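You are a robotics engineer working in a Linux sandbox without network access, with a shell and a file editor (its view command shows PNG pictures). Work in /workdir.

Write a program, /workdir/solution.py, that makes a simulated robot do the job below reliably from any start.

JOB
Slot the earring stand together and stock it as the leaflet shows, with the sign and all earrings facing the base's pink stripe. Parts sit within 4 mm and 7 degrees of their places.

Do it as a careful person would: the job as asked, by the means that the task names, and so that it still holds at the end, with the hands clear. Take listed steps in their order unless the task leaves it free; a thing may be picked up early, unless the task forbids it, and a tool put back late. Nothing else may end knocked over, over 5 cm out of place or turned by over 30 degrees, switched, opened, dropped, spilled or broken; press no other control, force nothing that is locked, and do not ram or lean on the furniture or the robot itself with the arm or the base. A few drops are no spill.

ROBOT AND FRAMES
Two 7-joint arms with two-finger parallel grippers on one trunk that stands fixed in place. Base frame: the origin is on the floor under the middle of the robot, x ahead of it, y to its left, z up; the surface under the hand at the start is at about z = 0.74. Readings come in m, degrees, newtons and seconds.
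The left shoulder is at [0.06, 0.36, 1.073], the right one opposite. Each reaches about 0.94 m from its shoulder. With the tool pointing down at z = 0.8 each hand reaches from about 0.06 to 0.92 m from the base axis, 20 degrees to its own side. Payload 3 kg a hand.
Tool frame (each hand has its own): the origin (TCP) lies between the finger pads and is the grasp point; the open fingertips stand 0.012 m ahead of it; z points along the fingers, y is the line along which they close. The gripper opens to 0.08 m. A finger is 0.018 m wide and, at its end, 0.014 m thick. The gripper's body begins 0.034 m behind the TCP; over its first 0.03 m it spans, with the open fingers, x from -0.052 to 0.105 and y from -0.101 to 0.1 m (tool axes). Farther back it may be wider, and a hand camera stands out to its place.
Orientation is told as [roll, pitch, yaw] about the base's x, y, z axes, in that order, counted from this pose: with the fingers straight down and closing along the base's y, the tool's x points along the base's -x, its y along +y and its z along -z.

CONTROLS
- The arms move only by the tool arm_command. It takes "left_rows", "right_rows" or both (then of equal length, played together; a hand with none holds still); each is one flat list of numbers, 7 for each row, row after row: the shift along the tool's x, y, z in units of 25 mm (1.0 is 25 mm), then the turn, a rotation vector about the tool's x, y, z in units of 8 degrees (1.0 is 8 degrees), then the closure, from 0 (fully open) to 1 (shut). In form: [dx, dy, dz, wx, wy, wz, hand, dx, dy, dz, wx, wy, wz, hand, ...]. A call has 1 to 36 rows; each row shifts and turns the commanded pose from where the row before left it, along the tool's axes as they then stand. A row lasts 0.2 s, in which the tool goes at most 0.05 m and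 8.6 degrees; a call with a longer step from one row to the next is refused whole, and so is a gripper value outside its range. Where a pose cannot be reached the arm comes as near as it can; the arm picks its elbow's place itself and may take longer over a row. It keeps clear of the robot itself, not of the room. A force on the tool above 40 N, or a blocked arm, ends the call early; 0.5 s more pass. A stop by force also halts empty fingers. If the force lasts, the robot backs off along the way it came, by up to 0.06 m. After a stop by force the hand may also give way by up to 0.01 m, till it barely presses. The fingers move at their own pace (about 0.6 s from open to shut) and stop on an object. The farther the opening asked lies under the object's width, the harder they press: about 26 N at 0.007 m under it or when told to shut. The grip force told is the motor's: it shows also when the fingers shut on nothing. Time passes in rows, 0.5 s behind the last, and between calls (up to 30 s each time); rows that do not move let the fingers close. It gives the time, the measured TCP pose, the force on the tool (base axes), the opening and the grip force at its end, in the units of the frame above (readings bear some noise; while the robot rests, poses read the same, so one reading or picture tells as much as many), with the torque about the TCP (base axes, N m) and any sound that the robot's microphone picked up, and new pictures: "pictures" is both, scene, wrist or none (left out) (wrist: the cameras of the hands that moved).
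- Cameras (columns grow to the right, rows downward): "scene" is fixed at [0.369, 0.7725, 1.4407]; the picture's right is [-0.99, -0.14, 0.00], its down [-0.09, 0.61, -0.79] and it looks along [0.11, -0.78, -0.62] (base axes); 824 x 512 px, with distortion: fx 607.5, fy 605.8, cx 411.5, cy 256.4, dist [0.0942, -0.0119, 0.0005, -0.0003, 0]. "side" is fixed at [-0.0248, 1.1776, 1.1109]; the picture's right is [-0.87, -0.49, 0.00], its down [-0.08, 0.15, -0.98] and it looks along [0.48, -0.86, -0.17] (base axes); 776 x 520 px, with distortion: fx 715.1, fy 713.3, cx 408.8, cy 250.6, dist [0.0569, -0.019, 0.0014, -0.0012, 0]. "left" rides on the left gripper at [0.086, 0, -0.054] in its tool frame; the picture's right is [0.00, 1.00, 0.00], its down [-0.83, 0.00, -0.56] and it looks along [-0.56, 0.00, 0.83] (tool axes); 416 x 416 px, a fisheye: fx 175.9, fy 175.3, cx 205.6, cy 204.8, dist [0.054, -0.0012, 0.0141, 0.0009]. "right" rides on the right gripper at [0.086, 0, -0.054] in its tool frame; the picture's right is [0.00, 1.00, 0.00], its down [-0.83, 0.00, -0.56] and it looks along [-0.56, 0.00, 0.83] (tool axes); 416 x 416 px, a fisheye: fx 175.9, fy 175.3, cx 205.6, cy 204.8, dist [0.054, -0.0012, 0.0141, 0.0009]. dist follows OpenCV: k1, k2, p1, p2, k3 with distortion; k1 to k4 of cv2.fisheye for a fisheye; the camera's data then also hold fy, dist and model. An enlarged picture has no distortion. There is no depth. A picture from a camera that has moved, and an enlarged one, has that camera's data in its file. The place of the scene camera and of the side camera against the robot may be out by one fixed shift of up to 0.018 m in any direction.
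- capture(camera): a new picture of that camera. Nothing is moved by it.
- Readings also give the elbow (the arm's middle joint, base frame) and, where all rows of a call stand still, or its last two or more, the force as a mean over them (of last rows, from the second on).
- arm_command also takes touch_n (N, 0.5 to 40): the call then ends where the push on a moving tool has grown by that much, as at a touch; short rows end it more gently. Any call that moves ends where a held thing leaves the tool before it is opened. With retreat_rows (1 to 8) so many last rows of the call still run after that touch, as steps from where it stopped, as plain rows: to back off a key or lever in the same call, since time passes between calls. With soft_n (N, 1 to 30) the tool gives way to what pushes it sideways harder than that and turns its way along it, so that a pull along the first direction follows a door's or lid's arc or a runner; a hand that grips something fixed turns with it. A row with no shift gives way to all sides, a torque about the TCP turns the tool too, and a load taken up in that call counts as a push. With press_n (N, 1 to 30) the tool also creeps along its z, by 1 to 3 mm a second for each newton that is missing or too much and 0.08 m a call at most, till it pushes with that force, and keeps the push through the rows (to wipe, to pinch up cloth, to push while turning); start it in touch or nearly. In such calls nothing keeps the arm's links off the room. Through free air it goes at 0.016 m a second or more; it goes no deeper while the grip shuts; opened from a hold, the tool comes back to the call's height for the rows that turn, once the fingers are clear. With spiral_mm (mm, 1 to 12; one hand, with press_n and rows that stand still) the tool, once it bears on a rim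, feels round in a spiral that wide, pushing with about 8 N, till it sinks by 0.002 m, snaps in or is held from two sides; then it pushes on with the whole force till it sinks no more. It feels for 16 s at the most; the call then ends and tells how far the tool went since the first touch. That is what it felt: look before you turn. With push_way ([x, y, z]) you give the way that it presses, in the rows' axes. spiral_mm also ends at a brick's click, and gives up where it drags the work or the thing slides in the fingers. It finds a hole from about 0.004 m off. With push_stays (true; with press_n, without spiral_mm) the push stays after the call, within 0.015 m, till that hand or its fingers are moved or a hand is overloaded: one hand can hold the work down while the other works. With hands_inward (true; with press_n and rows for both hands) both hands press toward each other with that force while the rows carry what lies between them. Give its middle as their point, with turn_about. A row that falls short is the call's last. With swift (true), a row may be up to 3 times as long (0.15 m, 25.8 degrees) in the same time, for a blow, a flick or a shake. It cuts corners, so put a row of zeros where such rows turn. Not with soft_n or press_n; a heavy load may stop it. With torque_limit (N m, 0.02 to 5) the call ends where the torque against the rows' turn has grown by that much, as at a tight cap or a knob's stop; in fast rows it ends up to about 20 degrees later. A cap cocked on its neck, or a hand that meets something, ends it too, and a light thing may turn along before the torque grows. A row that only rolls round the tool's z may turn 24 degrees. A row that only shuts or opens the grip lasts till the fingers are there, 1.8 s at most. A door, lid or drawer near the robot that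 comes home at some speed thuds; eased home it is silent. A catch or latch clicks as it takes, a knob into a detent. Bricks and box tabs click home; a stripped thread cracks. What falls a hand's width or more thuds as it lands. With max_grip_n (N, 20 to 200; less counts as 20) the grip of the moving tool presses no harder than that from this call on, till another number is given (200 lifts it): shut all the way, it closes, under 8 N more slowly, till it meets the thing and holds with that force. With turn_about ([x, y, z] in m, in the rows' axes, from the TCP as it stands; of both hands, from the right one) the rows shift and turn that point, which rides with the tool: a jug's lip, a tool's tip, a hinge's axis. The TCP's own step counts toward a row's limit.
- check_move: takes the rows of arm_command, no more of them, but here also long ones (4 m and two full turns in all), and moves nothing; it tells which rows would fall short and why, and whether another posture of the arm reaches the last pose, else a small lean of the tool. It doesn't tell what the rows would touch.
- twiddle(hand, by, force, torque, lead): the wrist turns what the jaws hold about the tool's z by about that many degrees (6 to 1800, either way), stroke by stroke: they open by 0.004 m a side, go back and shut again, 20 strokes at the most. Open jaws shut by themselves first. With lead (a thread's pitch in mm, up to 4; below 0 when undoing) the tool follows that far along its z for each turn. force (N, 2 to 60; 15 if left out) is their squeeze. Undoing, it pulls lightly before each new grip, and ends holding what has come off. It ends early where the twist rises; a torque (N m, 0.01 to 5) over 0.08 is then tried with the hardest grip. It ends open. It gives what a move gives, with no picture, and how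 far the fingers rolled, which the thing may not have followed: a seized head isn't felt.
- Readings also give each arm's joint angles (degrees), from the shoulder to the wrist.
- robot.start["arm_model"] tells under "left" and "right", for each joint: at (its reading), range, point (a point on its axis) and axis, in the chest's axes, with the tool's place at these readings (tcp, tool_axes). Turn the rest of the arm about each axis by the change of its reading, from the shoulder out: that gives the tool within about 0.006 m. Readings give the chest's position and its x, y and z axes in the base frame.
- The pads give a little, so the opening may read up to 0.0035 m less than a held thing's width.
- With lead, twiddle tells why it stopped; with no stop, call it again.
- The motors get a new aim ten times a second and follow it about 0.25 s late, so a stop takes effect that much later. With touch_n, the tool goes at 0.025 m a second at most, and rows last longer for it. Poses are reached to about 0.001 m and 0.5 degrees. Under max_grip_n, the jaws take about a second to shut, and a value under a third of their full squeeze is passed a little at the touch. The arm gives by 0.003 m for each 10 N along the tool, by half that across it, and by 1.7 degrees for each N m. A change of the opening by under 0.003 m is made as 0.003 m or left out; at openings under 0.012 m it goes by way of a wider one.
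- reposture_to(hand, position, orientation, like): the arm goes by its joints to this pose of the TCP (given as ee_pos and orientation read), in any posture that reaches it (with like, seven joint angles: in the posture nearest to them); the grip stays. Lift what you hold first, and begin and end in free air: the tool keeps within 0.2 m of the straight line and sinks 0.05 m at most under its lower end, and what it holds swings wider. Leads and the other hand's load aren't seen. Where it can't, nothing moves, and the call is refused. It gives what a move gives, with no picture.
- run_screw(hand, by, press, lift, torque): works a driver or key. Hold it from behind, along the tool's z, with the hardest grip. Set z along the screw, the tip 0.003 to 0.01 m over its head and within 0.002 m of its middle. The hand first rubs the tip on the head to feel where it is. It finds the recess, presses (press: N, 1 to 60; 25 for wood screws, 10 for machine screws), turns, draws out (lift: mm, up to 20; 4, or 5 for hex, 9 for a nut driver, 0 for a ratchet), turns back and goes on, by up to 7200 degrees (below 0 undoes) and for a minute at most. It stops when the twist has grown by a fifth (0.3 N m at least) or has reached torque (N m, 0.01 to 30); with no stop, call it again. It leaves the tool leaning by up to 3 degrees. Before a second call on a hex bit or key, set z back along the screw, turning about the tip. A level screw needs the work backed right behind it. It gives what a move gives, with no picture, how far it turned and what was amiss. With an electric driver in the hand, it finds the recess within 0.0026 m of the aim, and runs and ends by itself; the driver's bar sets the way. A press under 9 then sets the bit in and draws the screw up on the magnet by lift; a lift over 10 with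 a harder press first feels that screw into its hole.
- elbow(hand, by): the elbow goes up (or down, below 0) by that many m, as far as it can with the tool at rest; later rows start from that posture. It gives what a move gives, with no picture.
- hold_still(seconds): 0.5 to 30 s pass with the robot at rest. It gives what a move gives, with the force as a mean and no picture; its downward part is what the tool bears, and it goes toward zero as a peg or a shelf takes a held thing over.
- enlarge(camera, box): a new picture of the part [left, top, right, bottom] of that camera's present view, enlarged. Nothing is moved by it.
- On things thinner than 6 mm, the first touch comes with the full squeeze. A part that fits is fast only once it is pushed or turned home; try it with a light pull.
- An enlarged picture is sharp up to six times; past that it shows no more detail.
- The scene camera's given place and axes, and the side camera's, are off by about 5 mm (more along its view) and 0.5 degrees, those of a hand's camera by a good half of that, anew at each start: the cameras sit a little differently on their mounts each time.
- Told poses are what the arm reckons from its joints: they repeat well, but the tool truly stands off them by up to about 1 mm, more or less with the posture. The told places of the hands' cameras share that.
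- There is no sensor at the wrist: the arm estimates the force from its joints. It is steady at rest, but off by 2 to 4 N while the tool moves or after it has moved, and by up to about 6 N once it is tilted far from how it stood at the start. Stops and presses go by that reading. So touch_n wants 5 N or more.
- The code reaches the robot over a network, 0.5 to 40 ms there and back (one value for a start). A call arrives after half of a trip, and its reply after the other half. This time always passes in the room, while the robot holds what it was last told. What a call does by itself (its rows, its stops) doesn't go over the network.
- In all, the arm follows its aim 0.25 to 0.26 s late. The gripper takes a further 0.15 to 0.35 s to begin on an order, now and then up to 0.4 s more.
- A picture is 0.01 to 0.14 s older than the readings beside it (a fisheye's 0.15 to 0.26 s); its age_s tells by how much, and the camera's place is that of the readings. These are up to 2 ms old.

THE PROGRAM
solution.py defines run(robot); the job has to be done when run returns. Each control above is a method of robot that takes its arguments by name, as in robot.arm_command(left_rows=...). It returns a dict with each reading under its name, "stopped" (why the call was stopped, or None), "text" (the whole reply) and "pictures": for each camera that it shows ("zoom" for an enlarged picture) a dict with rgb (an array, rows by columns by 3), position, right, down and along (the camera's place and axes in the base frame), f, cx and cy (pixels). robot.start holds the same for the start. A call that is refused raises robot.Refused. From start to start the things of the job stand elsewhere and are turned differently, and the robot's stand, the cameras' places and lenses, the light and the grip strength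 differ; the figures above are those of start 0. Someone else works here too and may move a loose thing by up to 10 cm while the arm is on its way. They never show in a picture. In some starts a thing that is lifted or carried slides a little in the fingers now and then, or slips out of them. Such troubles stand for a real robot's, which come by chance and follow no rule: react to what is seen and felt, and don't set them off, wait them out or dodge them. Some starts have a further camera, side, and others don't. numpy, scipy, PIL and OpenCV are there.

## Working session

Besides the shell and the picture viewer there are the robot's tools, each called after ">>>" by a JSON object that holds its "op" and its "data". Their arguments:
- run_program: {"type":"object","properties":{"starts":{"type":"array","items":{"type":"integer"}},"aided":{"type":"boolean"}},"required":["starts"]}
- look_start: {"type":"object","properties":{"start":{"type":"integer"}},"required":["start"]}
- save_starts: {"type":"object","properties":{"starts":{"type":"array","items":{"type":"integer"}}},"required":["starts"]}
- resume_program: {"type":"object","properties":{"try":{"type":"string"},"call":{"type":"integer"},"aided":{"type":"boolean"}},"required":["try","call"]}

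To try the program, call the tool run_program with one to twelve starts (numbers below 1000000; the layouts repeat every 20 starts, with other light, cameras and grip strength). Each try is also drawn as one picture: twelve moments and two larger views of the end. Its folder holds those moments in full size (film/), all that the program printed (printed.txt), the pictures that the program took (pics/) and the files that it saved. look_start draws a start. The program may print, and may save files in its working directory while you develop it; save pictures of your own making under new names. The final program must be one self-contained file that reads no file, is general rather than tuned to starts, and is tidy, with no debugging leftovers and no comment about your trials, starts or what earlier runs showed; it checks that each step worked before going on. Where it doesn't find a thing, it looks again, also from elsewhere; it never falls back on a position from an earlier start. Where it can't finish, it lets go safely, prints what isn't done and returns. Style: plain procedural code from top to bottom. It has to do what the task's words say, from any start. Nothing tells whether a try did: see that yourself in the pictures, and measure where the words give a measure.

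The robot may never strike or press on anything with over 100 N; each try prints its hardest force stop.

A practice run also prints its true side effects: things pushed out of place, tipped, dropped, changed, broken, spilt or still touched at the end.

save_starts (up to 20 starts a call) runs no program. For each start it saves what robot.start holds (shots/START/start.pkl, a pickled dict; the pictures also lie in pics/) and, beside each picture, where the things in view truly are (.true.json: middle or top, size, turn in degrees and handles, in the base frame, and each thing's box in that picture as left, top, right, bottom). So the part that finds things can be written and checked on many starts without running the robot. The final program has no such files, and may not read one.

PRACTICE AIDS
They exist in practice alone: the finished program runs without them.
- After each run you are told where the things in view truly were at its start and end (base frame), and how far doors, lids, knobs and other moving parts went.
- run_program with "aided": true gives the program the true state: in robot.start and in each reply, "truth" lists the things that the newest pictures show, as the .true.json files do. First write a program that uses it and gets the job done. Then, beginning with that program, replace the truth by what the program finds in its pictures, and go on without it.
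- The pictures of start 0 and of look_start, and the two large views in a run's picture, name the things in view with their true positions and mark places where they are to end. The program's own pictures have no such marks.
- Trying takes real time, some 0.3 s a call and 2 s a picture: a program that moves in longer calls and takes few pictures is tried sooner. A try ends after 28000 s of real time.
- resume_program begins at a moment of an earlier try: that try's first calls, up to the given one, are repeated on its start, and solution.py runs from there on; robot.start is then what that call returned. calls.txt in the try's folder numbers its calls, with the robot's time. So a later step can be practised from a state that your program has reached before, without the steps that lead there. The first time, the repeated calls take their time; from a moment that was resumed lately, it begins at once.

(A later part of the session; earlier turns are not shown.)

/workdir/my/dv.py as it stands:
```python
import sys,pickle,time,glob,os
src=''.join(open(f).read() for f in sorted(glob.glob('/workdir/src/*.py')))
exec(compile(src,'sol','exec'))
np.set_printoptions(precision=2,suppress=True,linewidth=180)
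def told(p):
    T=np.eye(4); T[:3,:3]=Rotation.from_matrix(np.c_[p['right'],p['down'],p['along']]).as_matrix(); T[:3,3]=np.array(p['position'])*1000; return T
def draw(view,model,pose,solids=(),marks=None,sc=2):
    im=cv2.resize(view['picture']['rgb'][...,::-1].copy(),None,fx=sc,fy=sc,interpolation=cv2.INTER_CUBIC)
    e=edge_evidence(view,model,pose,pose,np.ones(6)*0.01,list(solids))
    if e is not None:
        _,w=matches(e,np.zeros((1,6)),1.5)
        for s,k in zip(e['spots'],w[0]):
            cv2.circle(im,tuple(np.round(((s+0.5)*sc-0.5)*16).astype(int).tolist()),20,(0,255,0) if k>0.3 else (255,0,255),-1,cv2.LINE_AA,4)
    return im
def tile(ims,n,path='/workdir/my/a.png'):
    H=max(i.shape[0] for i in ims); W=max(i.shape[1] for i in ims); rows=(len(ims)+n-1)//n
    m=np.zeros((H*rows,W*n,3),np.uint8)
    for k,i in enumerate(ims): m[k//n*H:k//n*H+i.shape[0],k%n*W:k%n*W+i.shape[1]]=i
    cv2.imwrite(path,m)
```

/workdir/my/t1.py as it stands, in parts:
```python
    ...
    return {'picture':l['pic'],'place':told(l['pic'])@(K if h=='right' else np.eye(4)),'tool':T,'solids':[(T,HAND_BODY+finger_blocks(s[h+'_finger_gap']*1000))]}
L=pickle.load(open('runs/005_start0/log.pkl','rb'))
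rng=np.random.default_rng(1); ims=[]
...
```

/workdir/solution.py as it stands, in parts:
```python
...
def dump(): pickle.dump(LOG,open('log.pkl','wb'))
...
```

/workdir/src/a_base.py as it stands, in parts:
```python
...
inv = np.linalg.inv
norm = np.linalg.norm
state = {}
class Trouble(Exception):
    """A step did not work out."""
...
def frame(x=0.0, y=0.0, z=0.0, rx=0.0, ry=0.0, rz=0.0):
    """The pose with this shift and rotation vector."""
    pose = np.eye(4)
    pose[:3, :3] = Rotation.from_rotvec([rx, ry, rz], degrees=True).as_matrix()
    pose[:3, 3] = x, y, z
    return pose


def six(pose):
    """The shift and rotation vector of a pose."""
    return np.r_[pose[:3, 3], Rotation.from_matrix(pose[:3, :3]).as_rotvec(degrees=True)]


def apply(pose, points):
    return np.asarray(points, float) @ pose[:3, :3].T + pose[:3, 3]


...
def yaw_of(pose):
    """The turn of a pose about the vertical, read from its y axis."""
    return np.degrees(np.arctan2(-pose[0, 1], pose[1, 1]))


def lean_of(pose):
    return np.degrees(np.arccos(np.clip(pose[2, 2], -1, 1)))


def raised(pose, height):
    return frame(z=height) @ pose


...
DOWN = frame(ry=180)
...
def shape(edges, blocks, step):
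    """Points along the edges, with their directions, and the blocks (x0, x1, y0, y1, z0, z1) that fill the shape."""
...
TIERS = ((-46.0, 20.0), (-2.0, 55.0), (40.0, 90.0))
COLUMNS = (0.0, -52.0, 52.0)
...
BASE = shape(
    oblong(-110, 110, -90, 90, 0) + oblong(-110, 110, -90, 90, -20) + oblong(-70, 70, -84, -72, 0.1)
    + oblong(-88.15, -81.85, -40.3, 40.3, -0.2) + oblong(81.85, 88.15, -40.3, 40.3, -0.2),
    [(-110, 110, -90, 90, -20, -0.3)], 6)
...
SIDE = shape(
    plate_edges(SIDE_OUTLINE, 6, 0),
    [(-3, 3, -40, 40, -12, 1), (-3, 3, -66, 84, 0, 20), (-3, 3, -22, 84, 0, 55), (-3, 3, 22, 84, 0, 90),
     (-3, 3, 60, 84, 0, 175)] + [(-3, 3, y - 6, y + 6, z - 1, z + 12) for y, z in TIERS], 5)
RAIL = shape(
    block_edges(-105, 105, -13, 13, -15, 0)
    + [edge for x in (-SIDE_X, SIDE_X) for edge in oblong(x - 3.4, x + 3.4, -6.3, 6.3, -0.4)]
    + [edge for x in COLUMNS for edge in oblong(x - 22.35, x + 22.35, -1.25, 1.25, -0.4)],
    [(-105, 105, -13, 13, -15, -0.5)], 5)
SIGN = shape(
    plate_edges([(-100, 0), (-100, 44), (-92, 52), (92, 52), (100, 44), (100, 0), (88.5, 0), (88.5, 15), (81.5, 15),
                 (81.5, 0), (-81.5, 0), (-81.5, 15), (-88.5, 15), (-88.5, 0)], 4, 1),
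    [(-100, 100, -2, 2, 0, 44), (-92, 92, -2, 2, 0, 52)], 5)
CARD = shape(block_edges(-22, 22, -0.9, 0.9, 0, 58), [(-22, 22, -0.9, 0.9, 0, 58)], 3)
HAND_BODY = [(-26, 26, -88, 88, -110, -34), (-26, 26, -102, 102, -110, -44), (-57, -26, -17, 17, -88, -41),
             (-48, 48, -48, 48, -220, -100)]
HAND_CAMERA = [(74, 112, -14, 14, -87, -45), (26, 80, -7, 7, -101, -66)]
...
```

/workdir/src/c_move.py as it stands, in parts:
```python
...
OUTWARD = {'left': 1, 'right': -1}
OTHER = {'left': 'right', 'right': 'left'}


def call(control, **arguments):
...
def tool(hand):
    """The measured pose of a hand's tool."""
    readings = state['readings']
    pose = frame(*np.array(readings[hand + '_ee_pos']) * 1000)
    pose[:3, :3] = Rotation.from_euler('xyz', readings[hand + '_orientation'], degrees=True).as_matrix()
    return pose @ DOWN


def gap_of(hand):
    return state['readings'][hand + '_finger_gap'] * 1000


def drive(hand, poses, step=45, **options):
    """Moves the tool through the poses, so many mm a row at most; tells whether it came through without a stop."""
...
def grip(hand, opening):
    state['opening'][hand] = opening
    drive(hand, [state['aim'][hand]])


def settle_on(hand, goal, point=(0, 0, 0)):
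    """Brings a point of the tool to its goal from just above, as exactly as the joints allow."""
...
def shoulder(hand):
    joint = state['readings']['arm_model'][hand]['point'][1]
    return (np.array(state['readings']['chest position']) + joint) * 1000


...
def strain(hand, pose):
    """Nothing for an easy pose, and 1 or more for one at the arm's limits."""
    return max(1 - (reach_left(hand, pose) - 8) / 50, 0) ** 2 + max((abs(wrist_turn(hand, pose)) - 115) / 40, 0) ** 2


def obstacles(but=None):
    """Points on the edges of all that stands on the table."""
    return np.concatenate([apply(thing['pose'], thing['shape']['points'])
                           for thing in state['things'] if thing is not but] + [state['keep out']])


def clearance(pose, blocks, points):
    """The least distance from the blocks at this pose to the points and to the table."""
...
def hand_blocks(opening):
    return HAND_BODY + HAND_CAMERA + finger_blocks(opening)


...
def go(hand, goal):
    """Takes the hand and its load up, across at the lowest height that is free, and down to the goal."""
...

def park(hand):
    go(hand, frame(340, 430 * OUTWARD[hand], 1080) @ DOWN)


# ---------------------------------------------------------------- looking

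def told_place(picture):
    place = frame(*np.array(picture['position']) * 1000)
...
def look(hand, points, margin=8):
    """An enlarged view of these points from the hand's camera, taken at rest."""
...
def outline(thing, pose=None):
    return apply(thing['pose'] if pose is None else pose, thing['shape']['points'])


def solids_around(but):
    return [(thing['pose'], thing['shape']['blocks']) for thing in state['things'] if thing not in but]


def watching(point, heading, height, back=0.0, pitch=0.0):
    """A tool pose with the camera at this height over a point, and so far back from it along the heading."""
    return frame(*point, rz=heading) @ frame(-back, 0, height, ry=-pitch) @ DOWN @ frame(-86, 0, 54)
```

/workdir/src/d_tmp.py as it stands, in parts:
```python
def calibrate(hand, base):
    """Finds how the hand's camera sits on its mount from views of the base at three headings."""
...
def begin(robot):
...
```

```bash
cd /workdir && python3 - <<'E'
import re
s=open('src/c_move.py').read()
s=s.replace("if thing not in but]","if all(thing is not b for b in but)]")
s=s.replace('''def park(hand):
    go(hand, frame(340, 430 * OUTWARD[hand], 1080) @ DOWN)
''','''def park(hand):
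    """Puts an empty hand aside, with its camera facing the middle."""
    state['opening'][hand] = 80
    pose = watching(SHOWING, -90 * OUTWARD[hand], 40, 440, 50)
    if norm(six(inv(pose) @ state['aim'][hand])) > 1:
        go(hand, pose)
''').replace("OTHER = {'left': 'right', 'right': 'left'}\n","OTHER = {'left': 'right', 'right': 'left'}\nSHOWING = (380.0, 0.0, 1060.0)\n")
open('src/c_move.py','w').write(s)
s=open('src/a_base.py').read()
open('src/a_base.py','w').write(s)
E
cat > src/e_work.py <<'E'
# ---------------------------------------------------------------- taking and placing parts

KINDS = {
    'side': {'shape': SIDE, 'thick': 6, 'opening': 24, 'travel': 12, 'grip': (0, 72, 152, 90), 'along': (0,)},
    'rail': {'shape': RAIL, 'thick': 26, 'opening': 42, 'travel': 12, 'grip': (0, 0, 0.5, 0), 'along': (0, -25, 25)},
    'sign': {'shape': SIGN, 'thick': 4, 'opening': 22, 'travel': 30, 'grip': (0, 0, 44, 0), 'along': (0, -25, 25, -50, 50)},
    'card': {'shape': CARD, 'thick': 1.8, 'opening': 16, 'travel': 10, 'grip': (0, 0, 64, 0), 'along': (0,)},
}


def make(kind, pose, **more):
    return {'kind': kind, 'shape': BASE if kind == 'base' else KINDS[kind]['shape'], 'pose': pose, 'place': None, **more}


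def stand():
    return state['things'][0]


def move_stand(pose):
    """Takes note of where the base is, and with it all that has been put on it."""
    for thing in state['things']:
        if thing['place'] is not None:
            thing['pose'] = pose @ thing['place']


def grasps(thing):
    """The tool poses at which a part can be taken, in its own axes, each with a price."""
    kind = KINDS[thing['kind']]
    x, y, z, turn = kind['grip']
    for along in kind['along']:
        for tilt in (0, -12, 12, -24, 24):
            for flip in (0, 180):
                price = (along / 50) ** 2 + (tilt / 20) ** 2 + (flip / 180 if thing['kind'] == 'side' else 0)
                lift = 0 if thing['kind'] != 'card' else 12 * (np.cos(np.radians(tilt)) - 1)
                yield frame(x + along, y, z + lift, rz=turn + flip) @ DOWN @ frame(ry=tilt), price


def plan(things, places):
    """The easiest way to bring one of the things to one of the places: hand, thing, grasp and place."""
    options = []
    for thing in things:
        for grasp, price in grasps(thing):
            for hand in OTHER:
                for place in places:
                    poses = thing['pose'] @ grasp, stand()['pose'] @ place @ grasp
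                    cost = price + 4 * sum(max(strain(hand, pose), strain(hand, raised(pose, 50))) for pose in poses)
                    cost += sum(norm(pose[:2, 3] - shoulder(hand)[:2]) for pose in poses) / 2000
                    options.append((cost, hand, thing, grasp, place, poses))
    best = None
    for cost, hand, thing, grasp, place, poses in sorted(options, key=lambda option: option[0]):
        if best and cost >= best[0]:
            break
        points, blocks = obstacles(but=thing), hand_blocks(KINDS[thing['kind']]['opening'])
        room = min(clearance(pose, blocks, points) for pose in poses[:1 if thing['kind'] == 'card' else 2])
        room = min(room, clearance(poses[0], HAND_BODY + HAND_CAMERA, outline(thing)))
        cost += 10 * max(1 - room / 6, 0) ** 2
        if best is None or cost < best[0]:
            best = cost, hand, thing, grasp, place
    return best


def take(hand, thing, grasp):
    kind = KINDS[thing['kind']]
    park(OTHER[hand])
    state['opening'][hand] = 80 if thing['kind'] == 'xx' else kind['opening']
    go(hand, raised(thing['pose'] @ grasp, 35 if thing['kind'] != 'side' else 50))
    view = look(hand, outline(thing))
    found = fit([view], thing['shape'], thing['pose'], (2, 2, 1, 1, 1, 1.5), solids_around([thing]))
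    note('take', view, thing['shape'], found, thing['pose'])
    thing['pose'] = found['pose']
    goal = thing['pose'] @ grasp
    drive(hand, [raised(goal, 30)])
    if not drive(hand, [goal], step=5, touch_n=8):
        raise Trouble('the fingers met something')
    grip(hand, 0)
    print('gap', gap_of(hand), six(inv(goal) @ tool(hand)), state['readings'][hand + '_contact_force'])
    if abs(gap_of(hand) - kind['thick']) > 1.2:
        raise Trouble('the part was missed')
    x, _, z, _, tilt, _ = six(inv(tool(hand)) @ thing['pose'] @ grasp)
    thing['hold'] = frame(x, 0, z, ry=tilt) @ inv(grasp)
    state['held'][hand] = thing
    drive(hand, [raised(goal, 18)], step=6)


def own_fit(hand, view, spread):
    thing = state['held'][hand]
    return fit([view], thing['shape'], view['tool'] @ thing['hold'], spread, pivot=view['tool'])


def measure_hold(hand):
    """Shows the held part to the other hand's camera, and notes how it sits in the fingers."""
    thing = state['held'][hand]
    middle = apply(thing['hold'], thing['shape']['points'].mean(0))
    go(hand, frame(*SHOWING) @ DOWN @ frame(*-middle))
    points = outline(thing, tool(hand) @ thing['hold'])
    near = look(hand, points)
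    far = look(OTHER[hand], points)
    found = fit([far], thing['shape'], near['tool'] @ thing['hold'], (3, 0.3, 3, 0.3, 3, 0.3), pivot=near['tool'])
    note('far', far, thing['shape'], found, near['tool'] @ thing['hold'], near['tool'])
    wide = own_fit(hand, near, (1.5, 0.3, 1.5, 0.3, 1.5, 0.3))
    note('own', near, thing['shape'], wide, near['tool'] @ thing['hold'], near['tool'])
    first = thing['hold']
    thing['hold'] = inv(near['tool']) @ found['pose']
    found = own_fit(hand, near, (1.2, 0.5, 1.2, 0.3, 0.1, 0.3))
    note('both', near, thing['shape'], found, near['tool'] @ first, near['tool'])
    thing['hold'] = inv(near['tool']) @ found['pose']


def built():
    """The base and the parts on it as one shape."""
    parts = [thing for thing in state['things'] if thing['place'] is not None]
    return {'points': np.concatenate([apply(thing['place'], thing['shape']['points']) for thing in parts]),
            'ways': np.concatenate([thing['shape']['ways'] @ thing['place'][:3, :3].T for thing in parts]),
            'blocks': BASE['blocks']}


def align(hand, place, above):
    """Hovers with the held part so high over its place, and looks at both."""
    thing = state['held'][hand]
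    go(hand, raised(stand()['pose'] @ place, above) @ inv(thing['hold']))
    points = np.r_[outline(thing, stand()['pose'] @ place), outline(thing, tool(hand) @ thing['hold'])]
    view = look(hand, points, margin=25)
    found = own_fit(hand, view, (0.5, 0.2, 0.5, 0.2, 0.2, 0.2))
    note('hover', view, thing['shape'], found, view['tool'] @ thing['hold'], view['tool'])
    thing['hold'] = inv(view['tool']) @ found['pose']
    thing['pose'] = found['pose']
    found = fit([view], built(), stand()['pose'], (2, 2, 0.7, 0.1, 0.1, 0.7), [(p, np.array(b) + [0.05, -0.05] * 3) for p, b in solids_around([stand()])])
    note('stand', view, built(), found, stand()['pose'])
    move_stand(found['pose'])


def put(hand, place):
    thing = state['held'][hand]
    kind = KINDS[thing['kind']]
    align(hand, place, kind['travel'] + 10)
    goal = stand()['pose'] @ place @ inv(thing['hold'])
    settle_on(hand, raised(goal, kind['travel'] + 2.5), apply(thing['hold'], (0, 0, 0)))
    print('settled', six(inv(stand()['pose'] @ place) @ tool(hand) @ thing['hold']))
    through = drive(hand, [raised(state['aim'][hand], -kind['travel'] - 2.5)], step=2.5, touch_n=8)
    print('down', through, six(inv(stand()['pose'] @ place) @ tool(hand) @ thing['hold']), state['readings'][hand + '_contact_force'], state['readings']['time'])
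    grip(hand, kind['opening'] - 8)
    state['held'][hand], thing['place'] = None, place
    move_stand(stand()['pose'])
    drive(hand, [raised(state['aim'][hand], 45)], step=15)
    view = look(hand, outline(thing))
    found = fit([view], thing['shape'], thing['pose'], (1, 1, 2, 1, 1, 1), solids_around([thing]))
    note('after', view, thing['shape'], found, thing['pose'])
E
cat > my/dev.py <<'E'


import pickle
np.set_printoptions(precision=2, suppress=True, linewidth=170)
LOG = []


def note(tag, view, model, found, prior, pivot=None):
    pivot = prior if pivot is None else pivot
    print(' ', len(LOG), tag, round(found['support'], 2), six(inv(pivot) @ found['pose'] @ inv(prior) @ pivot))
    LOG.append({'tag': tag, 'view': view, 'model': model, 'pose': found['pose'], 'prior': prior, 'pivot': pivot,
                'solids': solids_around([]), 'support': found['support']})


def save(name='state'):
    pickle.dump(LOG, open('log.pkl', 'wb'))
    pickle.dump({k: v for k, v in state.items() if k != 'robot'}, open(name + '.pkl', 'wb'))


def from_truth(truth):
    things = []
    for t in truth:
        c = np.array(t['centre']) * 1000
        pose = frame(*c, rz=t['yaw'])
        n = t['name']
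        if n == 'stand base':
            things.insert(0, make('base', pose @ frame(z=10)))
            things[0]['place'] = np.eye(4)
        elif n == 'stepped side':
            things.append(make('side', pose @ frame(0, -9, -81.5)))
        elif n == 'card rail':
            things.append(make('rail', pose @ frame(z=7.5)))
        elif n == 'header sign':
            things.append(make('sign', pose @ frame(z=-26)))
        elif 'card' in n:
            things.append(make('card', pose @ frame(z=-29), colour=n.split()[0]))
    return things


def loose(kind, colour=None):
    return [t for t in state['things'] if t['kind'] == kind and t['place'] is None and t.get('colour') == colour]
E
cat > my/r1.py <<'E'

def run(robot):
    begin(robot)
    state['things'] = from_truth(robot.start['truth'])
    try:
        for hand in OTHER:
            drive(hand, [raised(tool(hand), 1110 - tool(hand)[2, 3])])
        for hand in OTHER:
            park(OTHER[hand])
            calibrate(hand, stand())
        steps = [('side', [frame(x)]) for x in (-85, 85)]
        steps += [('rail', [frame(0, y, z + 15, rz=r) for r in (0, 180)]) for y, z in TIERS]
        steps += [('sign', [frame(0, 72, 145)])]
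        for k, (kind, places) in enumerate(steps):
            cost, hand, thing, grasp, place = plan(loose(kind), places)
            print(kind, hand, round(cost, 2), six(grasp @ DOWN), state['readings']['time'])
            take(hand, thing, grasp)
            measure_hold(hand)
            put(hand, place)
            save('state%d' % k)
        park('left')
    finally:
        save()
E
cat > my/build.sh <<'E'
#!/bin/bash
# my/build.sh [dev files...]
cd /workdir
python3 - "$@" <<'P'
import sys,glob
parts=[open(f).read().strip('\n') for f in sorted(glob.glob('src/*.py'))+sys.argv[1:]]
open('solution.py','w').write('\n\n\n'.join(parts)+'\n')
P
python3 -c "import ast;ast.parse(open('/workdir/solution.py').read())" && wc -l solution.py
E
chmod +x my/build.sh && my/build.sh my/dev.py my/r1.py
cat > my/p1.py <<'E'
exec(open('/workdir/my/dv.py').read()); exec(open('/workdir/my/dev.py').read())
import json,types
for n in range(20):
    s=pickle.load(open(f'shots/{n}/start.pkl','rb'))
    T={}
    for f in glob.glob(f'shots/{n}/pics/*.true.json'):
        for t in json.load(open(f))['things']: T[(t['name'],tuple(t['centre']))]=t
    begin(types.SimpleNamespace(start=s)); state['things']=from_truth(T.values())
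    steps = [('side',None, [frame(x)]) for x in (-85, 85)]
    steps += [('rail',None, [frame(0, y, z + 15, rz=r) for r in (0, 180)]) for y, z in TIERS]
    steps += [('sign',None, [frame(0, 72, 145)])]
    for c,(y,z) in zip(('purple','teal','yellow'),TIERS[::-1]): steps+=[('card',c,[frame(x,y,z+5)]) for x in COLUMNS]
    out=[]; t0=time.time()
    for kind,c,places in steps:
        cost, hand, thing, grasp, place = plan(loose(kind,c), places)
        g=six(grasp@DOWN); tilt=lean_of(grasp@DOWN)
        out.append(f"{kind[:2]}{hand[0].upper()}{cost:.1f}"+(f"t{tilt:.0f}" if tilt>1 else '')+(f"a{g[0]:.0f}" if abs(g[0])>1 else '')+('f' if kind=='side' and yaw_of(grasp)<0 else ''))
        thing['place']=place; move_stand(stand()['pose'])
    print(n,' '.join(out),round(time.time()-t0,1))
E
python3 my/p1.py
```

```text
718 solution.py
0 siR0.6 siR0.5 raL0.5 raL0.5 raL0.6 siL0.6 caR0.5 caR0.5 caR0.5 caR0.4 caR0.5 caR0.5 caR0.4 caR0.5 caR0.5 0.2
1 siR0.6 siR0.5 raL0.4 raL0.5 raL0.6 siL0.6 caR0.5 caR0.5 caR0.5 caR0.5 caR0.5 caR0.5 caR0.4 caR0.5 caR0.5 0.2
2 siR0.5 siR0.5 raL0.4 raL0.6 raL0.4 siL0.5 caR0.4 caR0.5 caR0.5 caR0.4 caR0.4 caR0.4 caR0.4 caR0.4 caR0.4 0.2
3 siR3.9f siR4.9f raL0.4 raL0.4 raL0.6 siL0.5 caR0.4 caR0.4 caR0.4 caR0.4 caR0.4 caR0.4 caR0.4 caR0.5 caR0.5 0.2
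4 siR2.9f siR3.4f raL0.6 raL1.8a-25 raL0.6 siL0.7 caR0.6 caR0.6 caR0.6 caR0.6 caR0.6 caR0.6 caR0.6 caR0.6 caR0.6 0.2
5 siR1.1t12 siR0.7 raL0.6 raL0.6 raL9.1t12a-25 siL1.0a-25 caR0.6 caR0.6 caR0.7 caR0.6 caR0.6 caR0.6 caR0.6 caR0.6 caR0.6 0.2
6 siR0.5 siR0.5 raL0.5 raL0.5 raL0.6 siL0.6 caR0.4 caR0.4 caR0.4 caR0.4 caR0.4 caR0.4 caR0.4 caR0.4 caR0.4 0.1
7 siR0.5 siR0.5 raL0.4 raL0.4 raL0.6 siL0.5 caR0.4 caR0.5 caR0.5 caR0.4 caR0.5 caR0.4 caR0.4 caR0.5 caR0.4 0.1
8 siR0.5 siR0.5 raL0.4 raL0.5 raL0.6 siL0.5 caR0.4 caR0.4 caR0.4 caR0.4 caR0.4 caR0.4 caR0.4 caR0.4 caR0.4 0.1
9 siR0.5 siR0.5 raL0.4 raL0.4 raL0.7 siL0.5 caR0.4 caR0.5 caR0.5 caR0.4 caR0.5 caR0.4 caR0.4 caR0.4 caR0.4 0.1
10 siR0.6 siR0.6 raL0.4 raL0.5 raL0.5 siL0.5 caR0.5 caR0.6 caR0.6 caR0.5 caR0.5 caR0.5 caR0.5 caR0.5 caR0.5 0.2
11 siR0.5 siR0.6 raL0.4 raL10.5 raL0.5 siL2.1a-25 caR4.4 caR6.3 caR6.4 caR4.1 caR5.7 caR8.3t12 caR4.9 caR5.2 caR7.1 0.2
12 siR1.1t12 siR0.7 raL0.6 raL0.6 raL0.8 siL1.2t12 caR0.6 caR0.6 caR0.7 caR0.6 caR0.6 caR0.6 caR0.6 caR0.6 caR0.6 0.2
13 siR0.6 siR0.6 raL0.6 raL0.6 raL10.6 siL0.6 caR0.5 caR0.5 caR0.6 caR0.5 caR0.5 caR0.6 caR0.5 caR0.5 caR0.6 0.2
14 siR0.6 siR0.6 raL1.3 raL1.3a25 raL0.5 siL0.6 caR0.5 caR0.6 caR0.6 caR0.5 caR0.6 caR0.6 caR0.5 caR0.6 caR0.5 0.2
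15 siR1.9f siR2.2f raL0.5 raL0.4 raL0.4 siL0.5 caR0.5 caR0.5 caR0.5 caR0.5 caR0.5 caR0.5 caR0.5 caR0.6 caR0.5 0.2
16 siR1.1t12 siR0.7 raL0.6 raL0.7 raL2.0a-25 siL3.2t24a-25 caR0.7 caR0.7 caR0.7 caR0.6 caR0.7 caR0.7 caR0.6 caR0.7 caR0.7 0.2
17 siR1.1t12 siR0.7 raL0.6 raL0.7 raL0.7 siL1.4t12a-25 caR0.6 caR0.7 caR0.7 caR0.6 caR0.6 caR0.6 caR0.6 caR0.6 caR0.6 0.2
18 siR0.5 siR0.4 raL0.4 raL0.5 raL0.6 siL0.5 caR0.4 caR0.4 caR0.4 caR0.4 caR0.4 caR0.4 caR0.3 caR0.4 caR0.4 0.2
19 siR3.1 siR3.6 raL0.6 raL0.6 raL10.7 siL0.7 caR0.6 caR0.6 caR0.6 caR0.6 caR0.6 caR0.6 caR0.6 caR0.6 caR0.6 0.2
```

>>> {"op": "run_program", "data": {"starts": [0], "aided": true}}

```text
start 0: the program ran to its end; ended at 209 s after 156 calls; force stops 0; side effects: none; picture: runs/007_start0/film.png
truly, at the start (base frame, m): stand base middle [0.489, -0.088, 0.75], turned -88.0 degrees; stepped side middle [0.489, -0.438, 0.839], turned -89.0 degrees; stepped side middle [0.49, -0.488, 0.839], turned -89.0 degrees; teal display card middle [0.428, -0.277, 0.777], turned -89.0 degrees; purple display card middle [0.429, -0.332, 0.777], turned -89.0 degrees; yellow display card middle [0.43, -0.387, 0.777], turned -89.0 degrees; yellow display card middle [0.478, -0.276, 0.777], turned -89.0 degrees; teal display card middle [0.479, -0.331, 0.777], turned -89.0 degrees; purple display card middle [0.48, -0.386, 0.777], turned -89.0 degrees; purple display card middle [0.528, -0.276, 0.777], turned -89.0 degrees; yellow display card middle [0.529, -0.331, 0.777], turned -89.0 degrees; teal display card middle [0.53, -0.385, 0.777], turned -89.0 degrees; card rail middle [0.368, 0.175, 0.761], turned -82.0 degrees; card rail middle [0.422, 0.183, 0.761], turned -82.0 degrees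; card rail middle [0.477, 0.191, 0.761], turned -82.0 degrees; header sign middle [0.531, 0.199, 0.77], turned -82.0 degrees
truly, at the end (base frame, m): stand base middle [0.489, -0.088, 0.75], turned -88.0 degrees; stepped side middle [0.496, -0.003, 0.841], turned -88.0 degrees; stepped side middle [0.501, -0.172, 0.841], turned -88.0 degrees; teal display card middle [0.428, -0.277, 0.777], turned -89.0 degrees; purple display card middle [0.429, -0.332, 0.777], turned -89.0 degrees; yellow display card middle [0.43, -0.387, 0.777], turned -89.0 degrees; yellow display card middle [0.478, -0.276, 0.777], turned -89.0 degrees; teal display card middle [0.479, -0.331, 0.777], turned -89.0 degrees; purple display card middle [0.48, -0.386, 0.777], turned -89.0 degrees; purple display card middle [0.528, -0.276, 0.777], turned -89.0 degrees; yellow display card middle [0.529, -0.331, 0.777], turned -89.0 degrees; teal display card middle [0.53, -0.386, 0.777], turned -89.0 degrees; card rail middle [0.444, -0.089, 0.787], turned -89.0 degrees; card rail middle [0.489, -0.088, 0.829], turned -90.0 degrees; card rail middle [0.529, -0.087, 0.857], turned -89.0 degrees; header sign middle [0.46, -0.086, 0.818], turned -89.0 degrees
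.1  0.15] [1.2, -0.8, -0.5] 89.7
  13 after 0.88 [ 0.21  0.49 -0.13 -0.    0.08  0.17]
rail left 0.47 [ 0.   0.   0.5  0.  -0.   0. ] 93.0
  14 take 0.94 [ 0.41  0.66  0.84  0.16 -0.06  0.43]
gap 25.2 [-0.44 -0.37  0.14  0.06  0.06  0.03] [0.7, -0.7, 1.0]
  15 far 0.74 [-0.89  0.03  1.07 -0.28  0.48  0.  ]
  16 own 0.8 [-0.95 -0.28  0.12  0.06  0.19  0.05]
  17 both 0.8 [-1.01 -0.31  0.19 -0.19  0.32  0.06]
  18 hover 0.85 [ 0.09  0.15 -0.14 -0.   -0.23 -0.07]
  19 stand 0.76 [ 0.65 -0.44  0.44 -0.13  0.17  0.37]
settled [-0.08  0.25 14.27  0.1  -0.01  0.21]
down True [ 0.21 -0.29  0.27  0.1  -0.01  0.11] [-3.1, -0.8, 1.4] 118.6
  20 after 0.94 [-0.73  0.68  0.46  0.18  0.05 -0.06]
rail left 0.51 [ 0.   0.   0.5  0.  -0.   0. ] 122.6
  21 take 0.94 [ 0.51  0.79  0.9   0.22 -0.02  0.39]
gap 25.2 [ 0.6  -0.67  0.1   0.22 -0.18 -0.31] [3.1, -0.5, 0.6]
  22 far 0.7 [-1.11 -0.06  1.18 -0.31  0.49  0.  ]
  23 own 0.84 [-0.83 -0.23  0.21  0.01  0.07  0.21]
  24 both 0.82 [-0.9  -0.26  0.31 -0.25  0.23  0.22]
  25 hover 0.82 [ 0.1   0.08 -0.01 -0.   -0.18 -0.06]
  26 stand 0.81 [-0.44  0.58 -0.22 -0.39  0.06 -0.25]
settled [-0.18 -0.32 14.    0.15  0.14 -0.01]
down False [ 0.32 -0.52 11.6   0.15  0.14 -0.11] [0.2, 0.3, -1.3] 148.3
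  27 after 0.91 [ 0.85  0.18  6.6   0.25  3.98 -0.45]
rail left 0.6 [ 0.   0.   0.5  0.  -0.   0. ] 152.1
  28 take 0.94 [ 0.2   0.35  0.98  0.02 -0.05  0.39]
gap 25.5 [ 0.41  0.29  1.58  0.12 -0.25  0.09] [1.0, 0.2, 1.0]
  29 far 0.73 [-0.84 -0.12  0.9  -0.47  0.49 -0.  ]
  30 own 0.77 [-0.87 -0.22  0.18 -0.01  0.08 -0.1 ]
  31 both 0.75 [-0.93 -0.24  0.43 -0.4   0.32 -0.09]
  32 hover 0.84 [ 0.03  0.06 -0.26 -0.01 -0.21 -0.05]
  33 stand 0.55 [ 0.31 -0.44 -0.13  0.08  0.24 -0.08]
settled [-0.2  -0.42 14.1   0.12  0.13 -0.23]
down True [ 0.16 -0.87  0.91  0.22 -0.17 -0.03] [-1.3, 0.1, 2.0] 174.7
  34 after 0.92 [-0.87  0.27  0.88 -0.06 -0.25  0.14]
sign left 0.59 [ 0.  0. 44.  0. -0.  0.] 178.5
  35 take 0.76 [ 0.32  0.63  0.76 -0.39 -0.16  0.41]
gap 3.9 [ 0.41 -0.27  1.86  0.41 -0.14  0.21] [0.6, 0.2, 0.6]
  36 far 0.81 [-0.9  -0.44  1.23  0.23  0.55 -0.14]
  37 own 0.79 [ 0.18 -0.2   1.55 -0.11  0.33  0.09]
  38 both 0.78 [-0.36 -0.25  1.47  0.17  0.56  0.08]
  39 hover 0.78 [-0.21  0.04 -0.35  0.    0.05 -0.09]
  40 stand 0.72 [-0.32  0.15  0.18  0.18 -0.24  0.08]
settled [-0.36  0.04 32.24 -0.14  0.16  0.05]
down False [-0.29  0.75 14.54 -0.14  0.26 -0.05] [0.9, 0.0, -0.2] 202.4
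  41 after 0.29 [ 0.03 -1.36 -1.71  0.11  0.78  1.42]
```

```bash
cd /workdir; head -40 runs/007_start0/printed.txt; grep -n -i "stop" runs/007_start0/calls.txt | cut -c1-300 | head; sed -n 108,112p runs/007_start0/calls.txt | cut -c1-300
```

```text
cal left 0.85 [-0.78 -1.21  3.02 -0.31 -0.23 -0.6 ]
cal left 0.91 [-1.75  3.2   2.52 -0.4   0.16 -0.06]
cal left 0.9 [ 4.03 -2.97  3.01 -0.1  -0.28  0.09]
K left [ 0.18  0.78  3.71  0.21  0.35  0.05 -1.24  2.1  -0.    0.13] 0.19239476524528726
cal right 0.93 [ 1.19  1.6   0.82 -0.03 -0.3  -0.18]
cal right 0.95 [-2.53 -0.05  0.89  0.02 -0.13 -0.02]
cal right 0.96 [ 3.7  -1.96  1.05 -0.2  -0.11  0.05]
K right [ 2.14 -1.45  0.51 -0.19 -0.07  0.34 -2.21  0.25  0.   -0.33] 0.105046502679532
side right 0.56 [  0.  72. 152.   0.  -0.  90.] 35.7
  0 take 0.86 [-0.01  0.65  0.46  0.53 -0.04 -0.55]
gap 5.8999999999999995 [-0.66 -0.42  0.03 -0.04 -0.17 -0.05] [0.9, -0.3, 1.8]
  1 far 0.67 [-1.49 -0.13 -0.56  0.16  0.26  0.04]
  2 own 0.85 [-1.99 -0.03  0.92  0.03  0.7   0.48]
  3 both 0.85 [-1.23 -0.01  0.58  0.06  0.36  0.5 ]
  4 hover 0.76 [ 0.13  0.02  0.06 -0.01 -0.05  0.  ]
  5 stand 0.94 [-0.51 -0.67 -0.04  0.04 -0.01  0.03]
settled [ 0.8  -1.28 14.84 -0.42  0.06  0.38]
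down True [ 0.86 -0.1   0.14 -0.02 -0.24  0.28] [0.3, 0.1, 0.9] 61.3
  6 after 0.87 [-0.04  0.04 -0.22  0.2  -0.17  0.19]
side right 0.52 [  0.  72. 152.   0.  -0.  90.] 64.5
  7 take 0.86 [ 0.29  0.21  0.17  0.18 -0.05 -0.55]
gap 5.8999999999999995 [-0.27 -0.25  0.1   0.05 -0.02 -0.05] [1.7, -0.3, 0.7]
  8 far 0.65 [-0.64  0.05 -1.21 -0.08 -0.02 -0.07]
  9 own 0.82 [ 0.95  0.05 -0.29  0.02 -0.34  0.46]
  10 both 0.82 [ 0.08  0.02  0.17 -0.   -0.02  0.43]
  11 hover 0.84 [-0.06 -0.   -0.1   0.04 -0.02  0.08]
  12 stand 0.87 [-0.26  1.13 -0.3   0.19 -0.13  0.11]
settled [ 0.26  0.41 14.26  0.09  0.1   0.15]
down True [0.24 0.65 0.15 0.09 0.1  0.15] [1.2, -0.8, -0.5] 89.7
  13 after 0.88 [ 0.21  0.49 -0.13 -0.    0.08  0.17]
rail left 0.47 [ 0.   0.   0.5  0.  -0.   0. ] 93.0
  14 take 0.94 [ 0.41  0.66  0.84  0.16 -0.06  0.43]
gap 25.2 [-0.44 -0.37  0.14  0.06  0.06  0.03] [0.7, -0.7, 1.0]
  15 far 0.74 [-0.89  0.03  1.07 -0.28  0.48  0.  ]
  16 own 0.8 [-0.95 -0.28  0.12  0.06  0.19  0.05]
  17 both 0.8 [-1.01 -0.31  0.19 -0.19  0.32  0.06]
  18 hover 0.85 [ 0.09  0.15 -0.14 -0.   -0.23 -0.07]
  19 stand 0.76 [ 0.65 -0.44  0.44 -0.13  0.17  0.37]
settled [-0.08  0.25 14.27  0.1  -0.01  0.21]
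down True [ 0.21 -0.29  0.27  0.1  -0.01  0.11] [-3.1, -0.8, 1.4] 118.6
108 147.0 s arm_command
109 148.3 s arm_command
110 149.8 s arm_command
111 151.1 s arm_command
112 152.1 s hold_still
```

View /workdir/runs/007_start0/film.png

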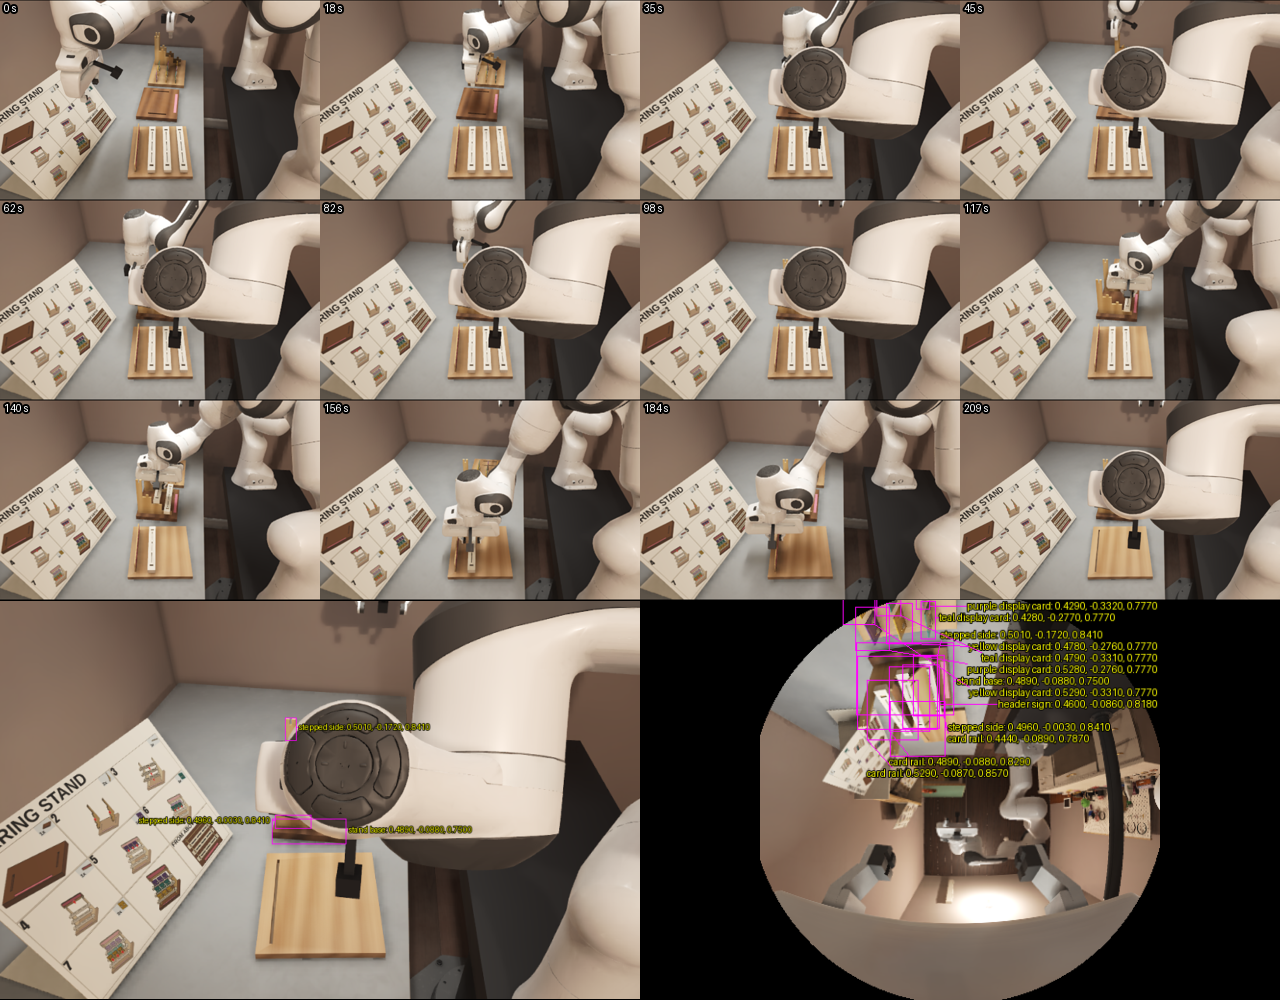

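```bash
cd /workdir && cat > my/show.py <<'E'
exec(open('/workdir/my/dv.py').read())
run=glob.glob('/workdir/runs/%03d_*'%int(sys.argv[1]))[0]
L=pickle.load(open(run+'/log.pkl','rb'))
n=int(sys.argv[2]); sc=float(sys.argv[3]); ims=[]
for a in sys.argv[4:]:
    l=L[int(a.rstrip('r'))]
    if a.endswith('r') or l.get('model') is None: im=cv2.resize(l['view']['picture']['rgb'][...,::-1].copy(),None,fx=sc,fy=sc,interpolation=cv2.INTER_CUBIC)
    else: im=draw(l['view'],l['model'],l['pose'],sc=sc)
    cv2.putText(im,a+' '+l['tag']+' %.2f'%l.get('support',0),(4,14),0,0.5,(0,255,255),1); ims.append(im)
tile(ims,n)
E
python3 my/show.py 7 3 1.5 21 23 25 26 27 40
```

```text
(no output)
```

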